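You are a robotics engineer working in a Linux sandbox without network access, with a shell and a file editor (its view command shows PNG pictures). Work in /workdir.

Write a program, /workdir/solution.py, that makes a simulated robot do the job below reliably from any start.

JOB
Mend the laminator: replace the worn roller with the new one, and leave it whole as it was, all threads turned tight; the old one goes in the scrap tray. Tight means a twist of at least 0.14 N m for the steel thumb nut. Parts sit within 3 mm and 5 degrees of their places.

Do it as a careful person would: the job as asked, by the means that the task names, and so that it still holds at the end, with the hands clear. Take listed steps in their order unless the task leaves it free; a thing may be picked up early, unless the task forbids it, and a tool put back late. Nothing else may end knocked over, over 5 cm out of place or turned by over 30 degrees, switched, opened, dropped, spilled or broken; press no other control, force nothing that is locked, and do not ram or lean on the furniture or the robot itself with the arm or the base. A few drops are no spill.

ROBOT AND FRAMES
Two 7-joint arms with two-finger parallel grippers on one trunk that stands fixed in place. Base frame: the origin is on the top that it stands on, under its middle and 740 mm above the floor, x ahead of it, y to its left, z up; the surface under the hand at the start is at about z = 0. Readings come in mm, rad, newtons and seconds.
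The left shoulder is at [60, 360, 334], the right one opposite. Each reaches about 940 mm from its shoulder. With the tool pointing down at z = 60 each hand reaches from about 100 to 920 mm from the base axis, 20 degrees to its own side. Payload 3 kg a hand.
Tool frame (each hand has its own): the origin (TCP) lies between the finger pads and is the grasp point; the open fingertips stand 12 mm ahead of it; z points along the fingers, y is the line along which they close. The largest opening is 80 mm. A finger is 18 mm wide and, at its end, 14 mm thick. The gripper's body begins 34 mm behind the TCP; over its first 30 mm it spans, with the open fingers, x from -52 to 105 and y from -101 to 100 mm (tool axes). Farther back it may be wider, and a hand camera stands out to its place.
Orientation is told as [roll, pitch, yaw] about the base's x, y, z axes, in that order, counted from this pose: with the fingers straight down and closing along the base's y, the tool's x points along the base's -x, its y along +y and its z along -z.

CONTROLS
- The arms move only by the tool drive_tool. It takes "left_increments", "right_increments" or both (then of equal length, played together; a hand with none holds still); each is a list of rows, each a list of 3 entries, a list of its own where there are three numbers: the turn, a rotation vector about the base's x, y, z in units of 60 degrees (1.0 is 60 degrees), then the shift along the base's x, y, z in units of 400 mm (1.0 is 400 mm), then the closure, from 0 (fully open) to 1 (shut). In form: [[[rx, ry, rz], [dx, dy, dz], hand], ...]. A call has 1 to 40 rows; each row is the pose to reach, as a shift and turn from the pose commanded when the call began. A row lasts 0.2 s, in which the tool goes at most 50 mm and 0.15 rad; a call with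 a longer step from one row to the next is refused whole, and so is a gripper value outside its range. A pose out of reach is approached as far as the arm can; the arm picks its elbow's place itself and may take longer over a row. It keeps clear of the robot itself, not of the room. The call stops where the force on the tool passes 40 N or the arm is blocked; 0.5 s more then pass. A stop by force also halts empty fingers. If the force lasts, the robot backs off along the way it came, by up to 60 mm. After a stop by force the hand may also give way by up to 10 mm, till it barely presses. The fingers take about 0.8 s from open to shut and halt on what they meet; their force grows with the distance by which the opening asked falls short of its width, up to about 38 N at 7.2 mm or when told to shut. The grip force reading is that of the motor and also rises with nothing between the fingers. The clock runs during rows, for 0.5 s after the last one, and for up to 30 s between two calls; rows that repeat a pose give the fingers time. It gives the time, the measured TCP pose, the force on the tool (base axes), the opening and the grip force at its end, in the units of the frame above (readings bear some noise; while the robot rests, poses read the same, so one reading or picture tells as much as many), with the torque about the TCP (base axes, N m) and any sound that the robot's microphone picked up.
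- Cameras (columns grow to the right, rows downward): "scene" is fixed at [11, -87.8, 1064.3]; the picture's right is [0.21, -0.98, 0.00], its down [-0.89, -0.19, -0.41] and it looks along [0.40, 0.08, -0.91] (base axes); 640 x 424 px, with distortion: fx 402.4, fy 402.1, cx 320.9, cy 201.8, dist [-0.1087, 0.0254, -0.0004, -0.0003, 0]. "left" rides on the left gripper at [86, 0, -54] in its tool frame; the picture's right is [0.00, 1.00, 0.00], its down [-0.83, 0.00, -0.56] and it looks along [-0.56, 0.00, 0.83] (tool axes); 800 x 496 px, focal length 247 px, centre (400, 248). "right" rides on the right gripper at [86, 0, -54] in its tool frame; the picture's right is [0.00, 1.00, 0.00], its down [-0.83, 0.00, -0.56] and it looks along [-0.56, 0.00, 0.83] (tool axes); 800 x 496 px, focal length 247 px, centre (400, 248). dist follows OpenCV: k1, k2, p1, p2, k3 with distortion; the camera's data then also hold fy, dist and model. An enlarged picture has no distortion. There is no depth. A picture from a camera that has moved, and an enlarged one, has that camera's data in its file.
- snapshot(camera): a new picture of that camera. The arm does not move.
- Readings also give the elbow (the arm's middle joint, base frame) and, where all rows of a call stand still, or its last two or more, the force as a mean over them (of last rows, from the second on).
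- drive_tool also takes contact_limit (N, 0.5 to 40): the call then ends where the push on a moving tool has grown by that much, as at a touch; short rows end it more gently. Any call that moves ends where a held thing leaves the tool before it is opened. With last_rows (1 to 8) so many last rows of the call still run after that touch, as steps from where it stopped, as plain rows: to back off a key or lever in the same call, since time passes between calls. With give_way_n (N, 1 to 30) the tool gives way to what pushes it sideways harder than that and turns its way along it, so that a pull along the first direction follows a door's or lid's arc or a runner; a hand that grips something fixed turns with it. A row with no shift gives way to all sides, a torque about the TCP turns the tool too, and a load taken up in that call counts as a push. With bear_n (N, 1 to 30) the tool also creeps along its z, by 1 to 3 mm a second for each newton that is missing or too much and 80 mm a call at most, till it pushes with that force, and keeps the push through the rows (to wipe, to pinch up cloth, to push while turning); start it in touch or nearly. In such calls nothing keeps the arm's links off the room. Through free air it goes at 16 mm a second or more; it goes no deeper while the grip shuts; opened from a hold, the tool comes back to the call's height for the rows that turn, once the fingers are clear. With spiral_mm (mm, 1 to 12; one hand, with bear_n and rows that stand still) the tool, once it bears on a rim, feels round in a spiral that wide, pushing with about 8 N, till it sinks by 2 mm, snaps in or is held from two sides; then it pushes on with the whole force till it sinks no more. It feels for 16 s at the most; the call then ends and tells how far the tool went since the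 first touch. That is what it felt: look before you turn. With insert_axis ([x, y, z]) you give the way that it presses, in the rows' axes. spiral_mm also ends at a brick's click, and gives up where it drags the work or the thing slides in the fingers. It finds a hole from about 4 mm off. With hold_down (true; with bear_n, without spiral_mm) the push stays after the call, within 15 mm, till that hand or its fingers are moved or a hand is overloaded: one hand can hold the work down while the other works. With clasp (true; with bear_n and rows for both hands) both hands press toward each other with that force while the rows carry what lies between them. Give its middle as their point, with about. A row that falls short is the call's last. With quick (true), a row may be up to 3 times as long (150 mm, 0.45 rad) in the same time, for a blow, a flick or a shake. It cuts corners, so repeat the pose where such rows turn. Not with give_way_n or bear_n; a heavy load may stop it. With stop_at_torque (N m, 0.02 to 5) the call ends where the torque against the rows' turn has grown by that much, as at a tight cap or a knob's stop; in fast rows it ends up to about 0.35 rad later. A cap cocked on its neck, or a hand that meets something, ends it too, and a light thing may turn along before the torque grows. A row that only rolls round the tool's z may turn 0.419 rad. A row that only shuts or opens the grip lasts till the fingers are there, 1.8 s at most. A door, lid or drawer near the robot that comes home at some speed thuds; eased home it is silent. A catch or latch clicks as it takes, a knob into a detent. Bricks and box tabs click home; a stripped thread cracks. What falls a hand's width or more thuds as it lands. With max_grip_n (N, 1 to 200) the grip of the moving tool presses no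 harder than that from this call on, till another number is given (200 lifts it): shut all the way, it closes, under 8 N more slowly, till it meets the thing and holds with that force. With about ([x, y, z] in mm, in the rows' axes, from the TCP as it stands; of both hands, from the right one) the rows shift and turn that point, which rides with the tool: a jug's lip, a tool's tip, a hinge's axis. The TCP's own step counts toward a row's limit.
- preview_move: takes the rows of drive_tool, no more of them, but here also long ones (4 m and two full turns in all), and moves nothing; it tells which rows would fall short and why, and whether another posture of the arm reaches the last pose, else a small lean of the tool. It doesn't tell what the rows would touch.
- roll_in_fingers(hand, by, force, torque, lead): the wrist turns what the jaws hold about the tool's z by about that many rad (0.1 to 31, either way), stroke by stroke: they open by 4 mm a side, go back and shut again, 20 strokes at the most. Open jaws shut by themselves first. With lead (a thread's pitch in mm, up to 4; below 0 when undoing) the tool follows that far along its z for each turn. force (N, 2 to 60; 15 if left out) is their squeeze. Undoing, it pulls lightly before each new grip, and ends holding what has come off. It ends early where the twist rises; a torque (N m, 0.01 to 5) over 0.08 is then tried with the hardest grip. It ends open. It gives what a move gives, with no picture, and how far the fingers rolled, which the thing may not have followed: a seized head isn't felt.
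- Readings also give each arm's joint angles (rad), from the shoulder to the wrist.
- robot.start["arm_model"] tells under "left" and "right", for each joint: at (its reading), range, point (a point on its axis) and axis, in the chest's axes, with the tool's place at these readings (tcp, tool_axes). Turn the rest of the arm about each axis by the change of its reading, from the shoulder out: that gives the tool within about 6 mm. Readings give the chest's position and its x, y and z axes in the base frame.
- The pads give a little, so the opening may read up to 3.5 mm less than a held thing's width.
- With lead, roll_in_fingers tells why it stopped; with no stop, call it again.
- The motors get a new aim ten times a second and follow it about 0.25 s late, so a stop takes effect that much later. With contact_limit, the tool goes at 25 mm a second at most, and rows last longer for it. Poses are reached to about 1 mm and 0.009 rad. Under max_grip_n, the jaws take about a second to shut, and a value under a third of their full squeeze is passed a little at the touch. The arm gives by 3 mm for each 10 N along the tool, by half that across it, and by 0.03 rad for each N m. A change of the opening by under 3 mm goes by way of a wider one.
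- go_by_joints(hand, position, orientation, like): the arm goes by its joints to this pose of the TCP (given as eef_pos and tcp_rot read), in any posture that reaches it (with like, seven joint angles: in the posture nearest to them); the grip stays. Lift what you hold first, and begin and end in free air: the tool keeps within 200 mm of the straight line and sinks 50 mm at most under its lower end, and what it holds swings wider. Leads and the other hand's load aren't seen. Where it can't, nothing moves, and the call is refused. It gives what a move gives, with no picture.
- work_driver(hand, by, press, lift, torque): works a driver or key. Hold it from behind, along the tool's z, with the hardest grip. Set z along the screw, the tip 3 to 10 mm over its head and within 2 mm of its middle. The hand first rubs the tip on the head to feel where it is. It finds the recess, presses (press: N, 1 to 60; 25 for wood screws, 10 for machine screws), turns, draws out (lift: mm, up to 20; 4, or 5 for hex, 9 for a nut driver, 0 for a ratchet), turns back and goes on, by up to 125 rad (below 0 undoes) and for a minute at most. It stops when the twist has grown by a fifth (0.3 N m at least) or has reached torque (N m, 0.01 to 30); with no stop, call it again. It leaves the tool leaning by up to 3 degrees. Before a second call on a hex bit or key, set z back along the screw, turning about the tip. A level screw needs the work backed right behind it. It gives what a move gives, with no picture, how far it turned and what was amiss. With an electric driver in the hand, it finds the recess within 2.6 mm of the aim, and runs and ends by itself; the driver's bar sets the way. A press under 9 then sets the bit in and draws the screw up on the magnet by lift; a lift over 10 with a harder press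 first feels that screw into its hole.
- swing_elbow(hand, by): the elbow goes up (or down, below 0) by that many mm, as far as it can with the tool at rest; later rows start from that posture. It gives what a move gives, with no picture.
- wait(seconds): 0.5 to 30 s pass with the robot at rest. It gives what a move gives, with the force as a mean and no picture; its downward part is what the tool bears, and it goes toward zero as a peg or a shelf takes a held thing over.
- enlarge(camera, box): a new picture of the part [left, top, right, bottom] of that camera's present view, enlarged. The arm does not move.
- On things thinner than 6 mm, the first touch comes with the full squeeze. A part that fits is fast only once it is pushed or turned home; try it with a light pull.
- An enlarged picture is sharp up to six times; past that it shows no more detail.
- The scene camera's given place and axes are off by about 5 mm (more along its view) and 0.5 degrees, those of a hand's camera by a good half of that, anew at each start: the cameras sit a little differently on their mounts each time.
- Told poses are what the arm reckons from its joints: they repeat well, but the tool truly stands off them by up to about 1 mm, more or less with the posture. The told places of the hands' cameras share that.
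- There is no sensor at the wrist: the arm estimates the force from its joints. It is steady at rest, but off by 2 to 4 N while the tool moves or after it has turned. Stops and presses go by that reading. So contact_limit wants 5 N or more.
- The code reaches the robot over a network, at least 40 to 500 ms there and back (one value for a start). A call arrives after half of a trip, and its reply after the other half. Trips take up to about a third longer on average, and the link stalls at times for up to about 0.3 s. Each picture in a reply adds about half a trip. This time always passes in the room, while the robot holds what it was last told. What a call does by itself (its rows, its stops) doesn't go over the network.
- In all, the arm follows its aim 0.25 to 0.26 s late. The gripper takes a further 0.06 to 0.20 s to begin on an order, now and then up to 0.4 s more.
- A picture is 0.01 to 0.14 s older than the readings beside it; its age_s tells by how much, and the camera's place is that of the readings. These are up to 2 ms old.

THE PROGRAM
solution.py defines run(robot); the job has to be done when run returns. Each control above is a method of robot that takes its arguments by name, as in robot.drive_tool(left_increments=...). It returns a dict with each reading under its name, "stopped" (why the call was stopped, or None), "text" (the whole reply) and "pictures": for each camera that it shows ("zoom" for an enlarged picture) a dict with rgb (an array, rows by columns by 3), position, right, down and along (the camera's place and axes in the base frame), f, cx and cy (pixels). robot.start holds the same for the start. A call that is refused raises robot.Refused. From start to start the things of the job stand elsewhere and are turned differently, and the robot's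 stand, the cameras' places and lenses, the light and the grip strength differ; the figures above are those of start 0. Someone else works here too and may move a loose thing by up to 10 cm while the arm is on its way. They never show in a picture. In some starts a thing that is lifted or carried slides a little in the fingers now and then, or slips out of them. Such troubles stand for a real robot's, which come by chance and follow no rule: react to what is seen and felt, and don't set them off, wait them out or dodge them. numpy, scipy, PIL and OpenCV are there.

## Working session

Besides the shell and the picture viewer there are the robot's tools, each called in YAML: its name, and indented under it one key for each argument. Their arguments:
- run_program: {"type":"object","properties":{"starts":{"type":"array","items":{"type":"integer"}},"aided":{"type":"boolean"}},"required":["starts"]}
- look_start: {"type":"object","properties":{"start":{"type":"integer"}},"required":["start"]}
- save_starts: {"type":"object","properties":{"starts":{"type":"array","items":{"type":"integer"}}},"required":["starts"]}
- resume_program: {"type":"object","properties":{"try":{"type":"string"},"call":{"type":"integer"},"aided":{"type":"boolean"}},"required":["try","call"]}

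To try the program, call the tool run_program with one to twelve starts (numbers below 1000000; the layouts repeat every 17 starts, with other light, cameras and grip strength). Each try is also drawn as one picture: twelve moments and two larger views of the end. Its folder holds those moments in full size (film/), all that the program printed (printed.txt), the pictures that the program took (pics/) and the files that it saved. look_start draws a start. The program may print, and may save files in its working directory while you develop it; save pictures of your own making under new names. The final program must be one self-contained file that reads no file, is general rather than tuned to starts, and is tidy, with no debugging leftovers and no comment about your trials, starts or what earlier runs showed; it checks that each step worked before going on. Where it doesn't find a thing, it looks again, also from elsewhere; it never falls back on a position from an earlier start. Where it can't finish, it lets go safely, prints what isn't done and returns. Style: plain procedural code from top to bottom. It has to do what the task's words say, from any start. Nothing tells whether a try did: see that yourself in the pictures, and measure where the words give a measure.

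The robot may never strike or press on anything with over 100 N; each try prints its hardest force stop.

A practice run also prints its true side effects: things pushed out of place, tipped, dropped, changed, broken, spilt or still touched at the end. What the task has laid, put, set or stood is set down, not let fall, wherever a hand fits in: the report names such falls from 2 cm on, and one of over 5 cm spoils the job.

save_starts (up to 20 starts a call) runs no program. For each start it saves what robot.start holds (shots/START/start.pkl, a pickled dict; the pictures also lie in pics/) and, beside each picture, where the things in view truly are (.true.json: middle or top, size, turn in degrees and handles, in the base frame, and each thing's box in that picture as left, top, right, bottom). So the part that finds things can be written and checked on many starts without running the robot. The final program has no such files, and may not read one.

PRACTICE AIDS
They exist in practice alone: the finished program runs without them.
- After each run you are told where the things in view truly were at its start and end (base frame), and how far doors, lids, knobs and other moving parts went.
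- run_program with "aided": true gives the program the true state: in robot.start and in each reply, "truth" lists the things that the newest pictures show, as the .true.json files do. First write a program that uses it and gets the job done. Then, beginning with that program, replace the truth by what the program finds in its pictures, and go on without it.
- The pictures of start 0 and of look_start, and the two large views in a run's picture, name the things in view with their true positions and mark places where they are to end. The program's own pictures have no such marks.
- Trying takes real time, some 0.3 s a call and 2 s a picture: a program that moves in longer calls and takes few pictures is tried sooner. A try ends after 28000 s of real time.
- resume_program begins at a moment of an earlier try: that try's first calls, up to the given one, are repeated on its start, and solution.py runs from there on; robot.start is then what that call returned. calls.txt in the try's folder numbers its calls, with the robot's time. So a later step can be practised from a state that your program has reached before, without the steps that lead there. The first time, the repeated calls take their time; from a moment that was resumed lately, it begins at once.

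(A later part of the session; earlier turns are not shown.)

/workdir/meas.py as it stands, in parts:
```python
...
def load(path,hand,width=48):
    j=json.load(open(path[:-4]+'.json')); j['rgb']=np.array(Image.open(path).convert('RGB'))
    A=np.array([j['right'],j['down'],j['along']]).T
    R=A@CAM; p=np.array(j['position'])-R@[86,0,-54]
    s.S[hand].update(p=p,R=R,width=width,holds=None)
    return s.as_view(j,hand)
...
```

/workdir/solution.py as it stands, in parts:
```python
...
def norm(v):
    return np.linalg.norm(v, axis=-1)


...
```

run_program:
  starts: [199,202,203,204,205,206,207,208,209,210,211,212]

```text
start 199: the program ran to its end; ended at 1388 s after 380 calls; force stops 1, the hardest at 40 N; side effects: none; picture: runs/048_start199/film.png
truly, at the start (base frame, mm): roller middle [212.0, -525.0, 19.0], turned 18.0 degrees; pressure bar middle [319.0, -230.0, 101.0], turned -90.0 degrees; steel thumb nut middle [319.0, -132.0, 117.0], turned -90.0 degrees; steel thumb nut middle [319.0, -328.0, 117.0], turned -90.0 degrees; worn roller middle [319.0, -230.0, 75.0], turned -90.0 degrees; scrap top [213.0, -13.0, 4.0], turned -124.0 degrees; leaflet middle [602.0, -276.0, 133.0], turned -73.0 degrees
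truly, at the end (base frame, mm): roller middle [319.0, -229.0, 75.0], turned 90.0 degrees; pressure bar middle [318.0, -231.0, 101.0], turned -90.0 degrees; steel thumb nut middle [319.0, -132.0, 117.0], turned -85.0 degrees; steel thumb nut middle [319.0, -328.0, 117.0], turned -107.0 degrees; worn roller middle [219.0, 2.0, 23.0], turned -124.0 degrees; scrap top [213.0, -13.0, 4.0], turned -124.0 degrees
Done.

start 202: the program ran to its end; ended at 1470 s after 428 calls; force stops 0; side effects: none; picture: runs/048_start202/film.png
truly, at the start (base frame, mm): roller middle [341.0, -396.0, 19.0], turned -58.0 degrees; pressure bar middle [319.0, -30.0, 101.0], turned -90.0 degrees; steel thumb nut middle [319.0, 68.0, 117.0], turned -90.0 degrees; steel thumb nut middle [319.0, -128.0, 117.0], turned -90.0 degrees; worn roller middle [319.0, -30.0, 75.0], turned -90.0 degrees; scrap top [268.0, 237.0, 4.0], turned -73.0 degrees; leaflet middle [551.0, 10.0, 133.0], turned -105.0 degrees
truly, at the end (base frame, mm): roller middle [319.0, -30.0, 75.0], turned 90.0 degrees; pressure bar middle [319.0, -29.0, 101.0], turned -89.0 degrees; steel thumb nut middle [319.0, 68.0, 117.0], turned -22.0 degrees; steel thumb nut middle [319.0, -128.0, 117.0], turned 72.0 degrees; worn roller middle [271.0, 223.0, 23.0], turned -73.0 degrees; scrap top [268.0, 237.0, 4.0], turned -73.0 degrees
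Trying again: the right hand fell short: stopped in row 2 (right hand): the force on the tool changed by as much as was asked; the commanded pose now lies on the row's line, as far along as the tool got
Trying again: the right arm was stopped on its way: stopped (right hand): the held thing left the tool; the commanded pose is now the measured one
Trying again: the first nut is not between the fingers
Done.

start 203: the program ran to its end; ended at 1199 s after 335 calls; force stops 0; side effects: none; picture: runs/048_start203/film.png
truly, at the start (base frame, mm): roller middle [340.0, -419.0, 19.0], turned -50.0 degrees; pressure bar middle [319.0, -130.0, 101.0], turned -90.0 degrees; steel thumb nut middle [319.0, -32.0, 117.0], turned -90.0 degrees; steel thumb nut middle [319.0, -228.0, 117.0], turned -90.0 degrees; worn roller middle [319.0, -130.0, 75.0], turned -90.0 degrees; scrap top [175.0, 128.0, 4.0], turned -75.0 degrees; leaflet middle [623.0, -182.0, 133.0], turned -94.0 degrees
truly, at the end (base frame, mm): roller middle [319.0, -130.0, 75.0], turned -90.0 degrees; pressure bar middle [319.0, -129.0, 101.0], turned -89.0 degrees; steel thumb nut middle [319.0, -32.0, 117.0], turned 96.0 degrees; steel thumb nut middle [319.0, -228.0, 117.0], turned 134.0 degrees; worn roller middle [174.0, 143.0, 23.0], turned -75.0 degrees; scrap top [175.0, 128.0, 4.0], turned -75.0 degrees
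Done.

start 204: the program ran to its end; ended at 1280 s after 352 calls; force stops 0; side effects: none; picture: runs/048_start204/film.png
truly, at the start (base frame, mm): roller middle [291.0, -353.0, 19.0], turned -47.0 degrees; pressure bar middle [319.0, -80.0, 101.0], turned -90.0 degrees; steel thumb nut middle [319.0, 18.0, 117.0], turned -90.0 degrees; steel thumb nut middle [319.0, -178.0, 117.0], turned -90.0 degrees; worn roller middle [319.0, -80.0, 75.0], turned -90.0 degrees; scrap top [226.0, 176.0, 4.0], turned -113.0 degrees; leaflet middle [637.0, -111.0, 133.0], turned -98.0 degrees
truly, at the end (base frame, mm): roller middle [319.0, -81.0, 75.0], turned -90.0 degrees; pressure bar middle [319.0, -80.0, 101.0], turned -89.0 degrees; steel thumb nut middle [319.0, 18.0, 117.0], turned 121.0 degrees; steel thumb nut middle [319.0, -178.0, 117.0], turned -17.0 degrees; worn roller middle [222.0, 160.0, 23.0], turned -112.0 degrees; scrap top [226.0, 176.0, 4.0], turned -113.0 degrees
Trying again: the left arm was stopped on its way: stopped (left hand): the held thing left the tool; the commanded pose is now the measured one
Trying again: the left hand fell short: stopped in row 8 (left hand): the held thing left the tool; the commanded pose is now the measured one
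Done.

start 205: the program ran to its end; ended at 1289 s after 346 calls; force stops 0; side effects: none; picture: runs/048_start205/film.png
truly, at the start (base frame, mm): roller middle [152.0, 13.0, 19.0], turned 87.0 degrees; pressure bar middle [319.0, 70.0, 101.0], turned -90.0 degrees; steel thumb nut middle [319.0, 168.0, 117.0], turned -90.0 degrees; steel thumb nut middle [319.0, -28.0, 117.0], turned -90.0 degrees; worn roller middle [319.0, 70.0, 75.0], turned -90.0 degrees; scrap top [233.0, 291.0, 4.0], turned -119.0 degrees; leaflet middle [608.0, 91.0, 133.0], turned -107.0 degrees; scrap tray middle [233.0, 291.0, 18.0], turned -119.0 degrees
truly, at the end (base frame, mm): roller middle [319.0, 70.0, 75.0], turned 90.0 degrees; pressure bar middle [319.0, 69.0, 101.0], turned -90.0 degrees; steel thumb nut middle [319.0, 168.0, 117.0], turned -151.0 degrees; steel thumb nut middle [319.0, -28.0, 117.0], turned -77.0 degrees; worn roller middle [242.0, 307.0, 23.0], turned -141.0 degrees; scrap top [233.0, 291.0, 4.0], turned -119.0 degrees
Trying again: the fingers did not get down round the new roller
Done.

start 206: the program ran to its end; ended at 1193 s after 338 calls; force stops 0; side effects: none; picture: runs/048_start206/film.png
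truly, at the start (base frame, mm): roller middle [162.0, -67.0, 19.0], turned 85.0 degrees; pressure bar middle [319.0, -30.0, 101.0], turned -90.0 degrees; steel thumb nut middle [319.0, 68.0, 117.0], turned -90.0 degrees; steel thumb nut middle [319.0, -128.0, 117.0], turned -90.0 degrees; worn roller middle [319.0, -30.0, 75.0], turned -90.0 degrees; scrap top [249.0, 176.0, 4.0], turned 16.0 degrees; leaflet middle [549.0, 42.0, 133.0], turned -90.0 degrees; scrap tray middle [249.0, 176.0, 18.0], turned 16.0 degrees
truly, at the end (base frame, mm): roller middle [319.0, -29.0, 75.0], turned 90.0 degrees; pressure bar middle [318.0, -29.0, 101.0], turned -90.0 degrees; steel thumb nut middle [319.0, 68.0, 117.0], turned 162.0 degrees; steel thumb nut middle [319.0, -128.0, 117.0], turned 8.0 degrees; worn roller middle [231.0, 169.0, 23.0], turned 174.0 degrees; scrap top [250.0, 176.0, 4.0], turned 16.0 degrees
Done.

start 207: the program ran to its end; ended at 1288 s after 333 calls; force stops 0; side effects: none; picture: runs/048_start207/film.png
truly, at the start (base frame, mm): roller middle [305.0, -397.0, 19.0], turned 162.0 degrees; pressure bar middle [319.0, -130.0, 101.0], turned -90.0 degrees; steel thumb nut middle [319.0, -32.0, 117.0], turned -90.0 degrees; steel thumb nut middle [319.0, -228.0, 117.0], turned -90.0 degrees; worn roller middle [319.0, -130.0, 75.0], turned -90.0 degrees; scrap top [198.0, 149.0, 4.0], turned -56.0 degrees; leaflet middle [607.0, -126.0, 133.0], turned -108.0 degrees
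truly, at the end (base frame, mm): roller middle [319.0, -131.0, 75.0], turned -90.0 degrees; pressure bar middle [319.0, -129.0, 101.0], turned -90.0 degrees; steel thumb nut middle [319.0, -32.0, 117.0], turned 179.0 degrees; steel thumb nut middle [319.0, -228.0, 117.0], turned 31.0 degrees; worn roller middle [206.0, 135.0, 23.0], turned -56.0 degrees; scrap top [198.0, 150.0, 4.0], turned -56.0 degrees
Done.

start 208: the program ran to its end; ended at 1279 s after 350 calls; force stops 0; side effects: none; picture: runs/048_start208/film.png
truly, at the start (base frame, mm): roller middle [113.0, -184.0, 19.0], turned -59.0 degrees; pressure bar middle [269.0, -180.0, 101.0], turned -90.0 degrees; steel thumb nut middle [269.0, -82.0, 117.0], turned -90.0 degrees; steel thumb nut middle [269.0, -278.0, 117.0], turned -90.0 degrees; worn roller middle [269.0, -180.0, 75.0], turned -90.0 degrees; scrap top [159.0, 122.0, 4.0], turned -91.0 degrees; leaflet middle [479.0, -152.0, 133.0], turned -76.0 degrees
truly, at the end (base frame, mm): roller middle [269.0, -180.0, 75.0], turned 90.0 degrees; pressure bar middle [270.0, -181.0, 101.0], turned -90.0 degrees; steel thumb nut middle [269.0, -82.0, 117.0], turned -152.0 degrees; steel thumb nut middle [269.0, -278.0, 117.0], turned -137.0 degrees; worn roller middle [160.0, 139.0, 23.0], turned 78.0 degrees; scrap top [159.0, 122.0, 4.0], turned -91.0 degrees
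Done.

start 209: the program ran to its end; ended at 1256 s after 336 calls; force stops 0; side effects: none; picture: runs/048_start209/film.png
truly, at the start (base frame, mm): roller middle [323.0, -496.0, 19.0], turned 79.0 degrees; pressure bar middle [319.0, -130.0, 101.0], turned -90.0 degrees; steel thumb nut middle [319.0, -32.0, 117.0], turned -90.0 degrees; steel thumb nut middle [319.0, -228.0, 117.0], turned -90.0 degrees; worn roller middle [319.0, -130.0, 75.0], turned -90.0 degrees; leaflet middle [557.0, -131.0, 133.0], turned -94.0 degrees
truly, at the end (base frame, mm): roller middle [319.0, -131.0, 75.0], turned -90.0 degrees; pressure bar middle [319.0, -130.0, 101.0], turned -89.0 degrees; steel thumb nut middle [319.0, -32.0, 117.0], turned -107.0 degrees; steel thumb nut middle [319.0, -228.0, 117.0], turned 156.0 degrees; worn roller middle [219.0, 171.0, 23.0], turned -123.0 degrees; scrap top [228.0, 185.0, 4.0], turned -123.0 degrees
Done.

start 210: the program ran to its end; ended at 1250 s after 341 calls; force stops 0; side effects: none; picture: runs/048_start210/film.png
truly, at the start (base frame, mm): roller middle [449.0, -271.0, 19.0], turned -38.0 degrees; pressure bar middle [319.0, 20.0, 101.0], turned -90.0 degrees; steel thumb nut middle [319.0, 118.0, 117.0], turned -90.0 degrees; steel thumb nut middle [319.0, -78.0, 117.0], turned -90.0 degrees; worn roller middle [319.0, 20.0, 75.0], turned -90.0 degrees; scrap top [314.0, 338.0, 4.0], turned -81.0 degrees; leaflet middle [583.0, 58.0, 133.0], turned -107.0 degrees; scrap tray middle [314.0, 338.0, 18.0], turned -81.0 degrees
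truly, at the end (base frame, mm): roller middle [319.0, 20.0, 75.0], turned 90.0 degrees; pressure bar middle [319.0, 21.0, 101.0], turned -90.0 degrees; steel thumb nut middle [319.0, 118.0, 117.0], turned 15.0 degrees; steel thumb nut middle [319.0, -78.0, 117.0], turned -179.0 degrees; worn roller middle [317.0, 323.0, 23.0], turned 78.0 degrees; scrap top [314.0, 339.0, 4.0], turned -81.0 degrees
Done.

start 211: the program ran to its end; ended at 1207 s after 343 calls; force stops 2, the hardest at 40 N; side effects: none; picture: runs/048_start211/film.png
truly, at the start (base frame, mm): roller middle [434.0, -286.0, 19.0], turned 51.0 degrees; pressure bar middle [319.0, -30.0, 101.0], turned -90.0 degrees; steel thumb nut middle [319.0, 68.0, 117.0], turned -90.0 degrees; steel thumb nut middle [319.0, -128.0, 117.0], turned -90.0 degrees; worn roller middle [319.0, -30.0, 75.0], turned -90.0 degrees; scrap top [261.0, 275.0, 4.0], turned -78.0 degrees; leaflet middle [526.0, 80.0, 133.0], turned -100.0 degrees; scrap tray middle [261.0, 275.0, 18.0], turned -78.0 degrees
truly, at the end (base frame, mm): roller middle [319.0, -30.0, 75.0], turned 90.0 degrees; pressure bar middle [319.0, -31.0, 101.0], turned -90.0 degrees; steel thumb nut middle [319.0, 68.0, 117.0], turned 177.0 degrees; steel thumb nut middle [319.0, -128.0, 117.0], turned 120.0 degrees; worn roller middle [266.0, 261.0, 23.0], turned -78.0 degrees; scrap top [261.0, 275.0, 4.0], turned -78.0 degrees
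Done.

start 212: the program ran to its end; ended at 1216 s after 379 calls; force stops 0; side effects: none; picture: runs/048_start212/film.png
truly, at the start (base frame, mm): roller middle [422.0, -224.0, 19.0], turned -130.0 degrees; pressure bar middle [319.0, 70.0, 101.0], turned -90.0 degrees; steel thumb nut middle [319.0, 168.0, 117.0], turned -90.0 degrees; steel thumb nut middle [319.0, -28.0, 117.0], turned -90.0 degrees; worn roller middle [319.0, 70.0, 75.0], turned -90.0 degrees; scrap top [261.0, 347.0, 4.0], turned -93.0 degrees; leaflet middle [524.0, 177.0, 133.0], turned -98.0 degrees; scrap tray middle [261.0, 347.0, 18.0], turned -93.0 degrees
truly, at the end (base frame, mm): roller middle [319.0, 70.0, 75.0], turned -90.0 degrees; pressure bar middle [319.0, 69.0, 101.0], turned -90.0 degrees; steel thumb nut middle [319.0, 168.0, 117.0], turned 71.0 degrees; steel thumb nut middle [319.0, -28.0, 117.0], turned -61.0 degrees; worn roller middle [259.0, 332.0, 23.0], turned 99.0 degrees; scrap top [261.0, 347.0, 4.0], turned -93.0 degrees
Trying again: the right hand fell short: stopped in row 2 (right hand): the force on the tool changed by as much as was asked; the commanded pose now lies on the row's line, as far along as the tool got
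Done.
```

```bash
cd /workdir; cmp solution.py old/final_4.py && cmp solution.py runs/048_start212/solution.py && echo same-file
python3 - <<'E'
from PIL import Image, ImageDraw
import glob,json,numpy as np
ss=[199]+list(range(202,213))
W=Image.new('RGB',(640*3,400*4))
CAM=np.array([[0,1,0],[-0.83,0,-0.56],[-0.56,0,0.83]],float); CAM/=np.linalg.norm(CAM,axis=1)[:,None]
for i,s in enumerate(ss):
    d=f'runs/048_start{s}'
    im=Image.open(d+'/film.png').convert('RGB').crop((0,600,640,1000))
    ImageDraw.Draw(im).text((25,5),str(s),fill=(255,255,0))
    W.paste(im,((i%3)*640,(i//3)*400))
    zs=[]
    for f in sorted(glob.glob(d+'/pics/*_left.json')+glob.glob(d+'/pics/*_right.json')):
        j=json.load(open(f)); R=np.array([j['right'],j['down'],j['along']]).T@CAM; p=np.array(j['position'])-R@[86,0,-54]
        if int(f.split('/')[-1][:3])>240 and 112<p[2]<140: zs.append('%.1f'%p[2])
    L=[l.split() for l in open(d+'/calls.txt')]
    ro=[(k,round(float(l[1])-float(L[k-1][1]))) for k,l in enumerate(L) if l[3]=='roll_in_fingers' and k>200]
    seq=[]
    for n,(k,t) in enumerate(ro):
        if n+1==len(ro) or ro[n+1][0]-k>8:
            seq.append(' '.join('%s%.1f'%(L[m][3][0],float(L[m][1])-float(L[m-1][1])) for m in range(k+1,min(len(L),k+14))))
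    print(s,'tcp z',zs,[t for _,t in ro]); [print('     ',x) for x in seq]
W.save('ends048.png')
E
```

```text
same-file
199 tcp z ['132.9', '125.6', '121.6', '122.7', '129.9', '121.8', '121.7', '125.0'] [68, 64, 36, 66, 63, 24]
      s0.3 d2.2 d1.1 d2.0 w1.3 d1.2 w1.4 d1.2 d1.7 d1.5 s0.3 w1.6 g2.3
      s0.4 d1.9 d1.1 d1.4 w1.5 d1.0 w1.4 d1.3 d1.7 d1.4 s0.5 w1.6 g3.3
202 tcp z ['129.8', '126.9', '126.2', '126.1', '131.3', '126.1', '127.5', '126.1', '125.6'] [66, 62, 25, 65, 62, 25, 13]
      s0.4 d2.0 d1.1 d1.8 w1.3 d1.1 w1.4 d1.7 d1.6 d1.5 s0.4 w1.6 g2.5
      s0.4 d2.0 d1.1 d1.5 w1.3 d1.1 w1.3 d1.1 w1.4 d1.0 w1.4 d1.1 w1.3
      s0.3 d1.6 d1.1 d1.4 w1.4 d1.1 w1.3 d1.3 d1.7 d1.4 s0.4 w1.6 g2.9
203 tcp z ['131.8', '127.0', '128.9', '127.1', '131.4', '127.0', '126.1', '125.6'] [67, 62, 26, 65, 62, 26]
      s0.1 d1.6 d0.7 d1.2 w1.0 d0.8 w1.0 d1.6 d1.4 d1.1 s0.1 w1.2 g1.9
      s0.0 d1.6 d0.7 d1.2 w1.0 d0.8 w1.0 d1.2 d1.4 d1.1 s0.1 w1.1 g2.1
204 tcp z ['130.8', '125.1', '126.9', '126.3', '130.9', '127.9', '128.0', '125.6'] [68, 64, 26, 65, 64, 34]
      s0.2 d1.7 d0.9 d1.7 w1.2 d0.8 w1.2 d1.1 d1.4 d1.3 s0.1 w1.4 g2.5
      s0.2 d1.6 d0.9 d1.2 w1.2 d0.9 w1.1 d1.1 d1.4 d1.7 s0.1 w1.3 g1.9
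205 tcp z ['130.9', '128.0', '127.4', '127.5', '130.5', '128.0', '127.9', '125.9'] [65, 63, 35, 65, 62, 24]
      s0.3 d2.0 d1.0 d1.4 w1.3 d1.0 w1.4 d1.4 d1.6 d1.4 s0.4 w1.5 g2.1
      s0.3 d1.9 d1.0 d2.0 w1.3 d1.0 w1.3 d1.4 d1.7 d1.4 s0.3 w1.5 g2.6
206 tcp z ['132.2', '128.2', '128.3', '127.8', '130.4', '125.3', '125.0', '125.9'] [61, 62, 35, 65, 60, 34]
      s0.0 d1.6 d0.8 d1.1 w1.1 d0.8 w1.1 d1.1 d1.4 d1.1 s0.1 w1.1 g1.7
      s0.1 d1.5 d0.7 d1.0 w1.0 d0.8 w1.0 d1.0 d1.3 d1.2 s0.0 w1.2 g1.8
207 tcp z ['134.8', '127.2', '127.5', '126.5', '131.9', '127.2', '126.5', '127.5'] [61, 62, 37, 66, 63, 25]
      s0.2 d1.8 d1.0 d1.3 w1.2 d0.9 w1.2 d1.3 d1.5 d1.3 s0.3 w1.3 g2.1
      s0.2 d1.3 d1.0 d2.3 w1.3 d0.9 w1.2 d2.0 d1.5 d1.2 s0.2 w1.3 g2.7
208 tcp z ['131.0', '128.2', '128.0', '126.3', '129.9', '126.6', '126.1', '125.4'] [68, 65, 28, 64, 63, 48]
      s0.1 d1.6 d0.8 d1.2 w1.1 d0.7 w1.1 d1.3 d1.3 d1.2 s0.1 w1.2 g3.5
      s0.1 d1.1 d0.8 d1.1 w1.1 d0.8 w1.1 d1.0 d1.3 d1.2 s0.1 w1.2 g1.8
209 tcp z ['130.7', '127.4', '126.7', '126.0', '131.2', '126.5', '127.6', '125.9'] [65, 62, 25, 67, 62, 26]
      s0.2 d1.8 d0.9 d1.3 w1.2 d0.9 w1.2 d1.1 d1.5 d1.3 s0.2 w1.4 g2.6
      s0.2 d1.7 d0.9 d1.3 w1.2 d0.9 w1.2 d1.1 d1.5 d1.4 s0.1 w1.4 g2.5
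210 tcp z ['132.4', '128.3', '128.6', '127.2', '131.4', '127.4', '127.3', '126.5'] [64, 65, 36, 68, 65, 26]
      s0.1 d1.7 d0.8 d1.2 w1.2 d0.8 w1.1 d1.0 d1.6 d1.3 s0.1 w1.2 g2.7
      s0.1 d1.7 d0.8 d1.6 w1.1 d0.8 w1.1 d1.1 d1.4 d1.2 s0.1 w1.3 g2.1
211 tcp z ['132.0', '128.7', '129.3', '127.0', '131.0', '125.5', '125.4', '125.6'] [65, 65, 38, 67, 65, 26]
      s0.0 d1.6 d0.8 d1.0 w1.1 d0.8 w1.0 d1.0 d1.4 d1.2 s0.1 w1.2 g1.8
      s0.0 d1.6 d0.8 d1.7 w1.0 d0.8 w1.1 d1.0 d1.4 d1.2 s0.0 w1.2 g2.3
212 tcp z ['132.7', '128.3', '127.4', '127.8', '127.3', '130.8', '127.2', '125.7', '125.9'] [66, 63, 31, 13, 65, 62, 24]
      s0.0 d1.6 d0.8 d1.7 w1.0 d0.8 w1.0 d0.8 w1.0 d0.8 w1.0 d0.8 w1.0
      s0.0 d1.6 d0.7 d1.2 w1.0 d0.8 w1.0 d1.0 d1.3 d1.2 s0.0 w1.2 g2.2
      s0.1 d1.5 d0.7 d1.9 w1.0 d0.8 w1.0 d1.0 d1.3 d1.2 s0.0 w1.2 g2.1
```

View /workdir/ends048.png

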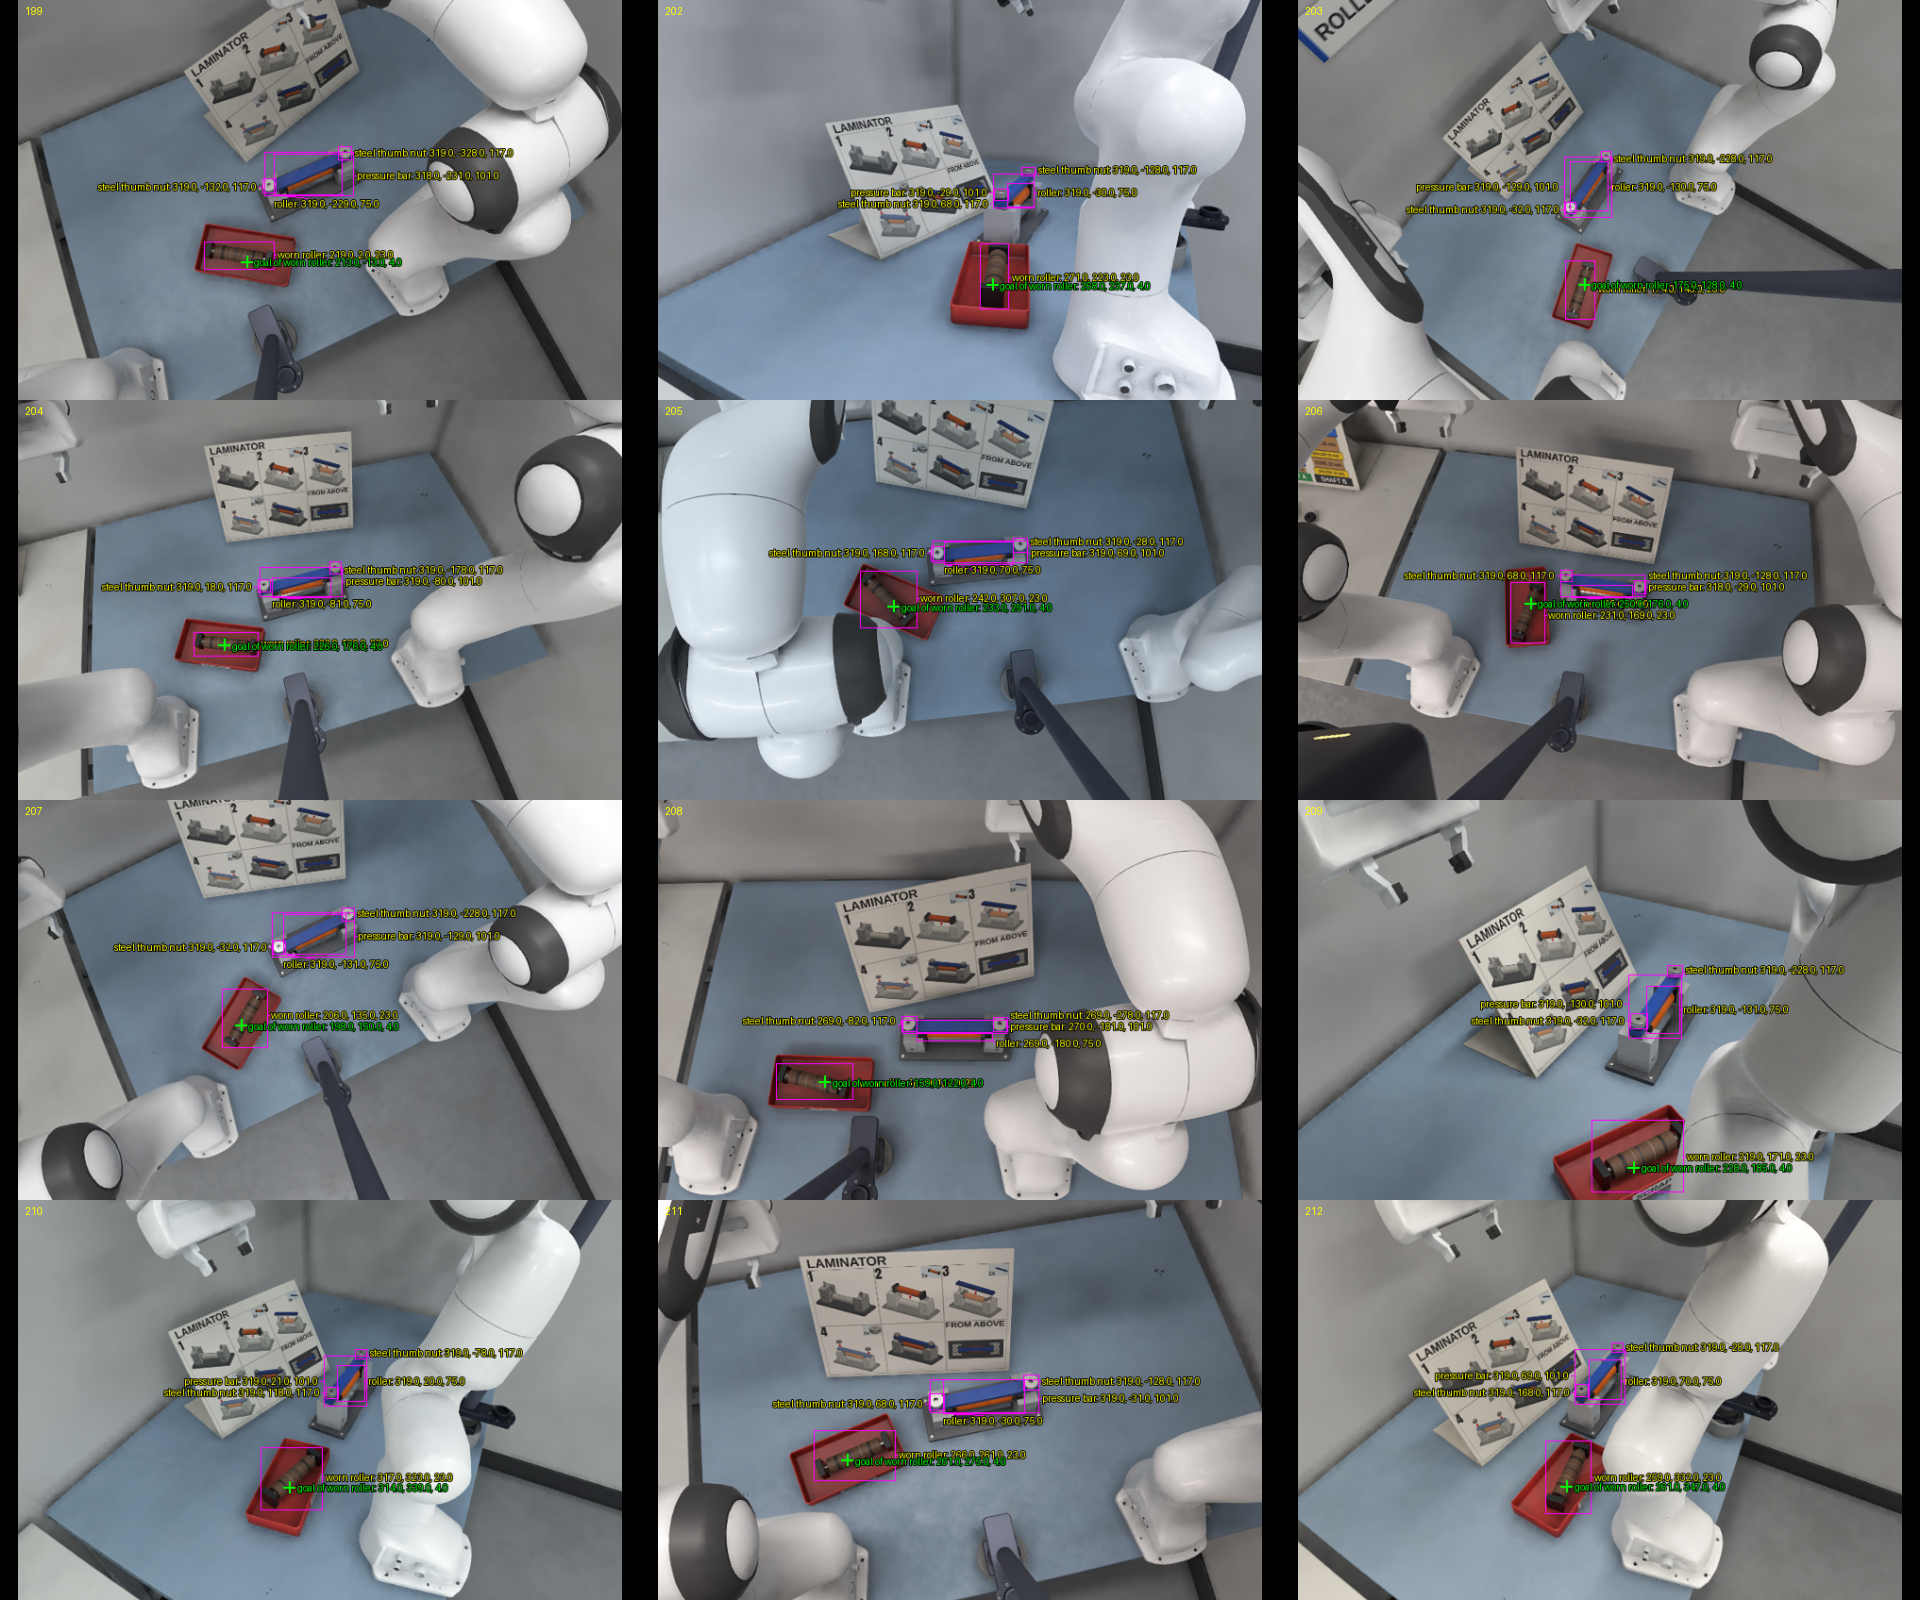

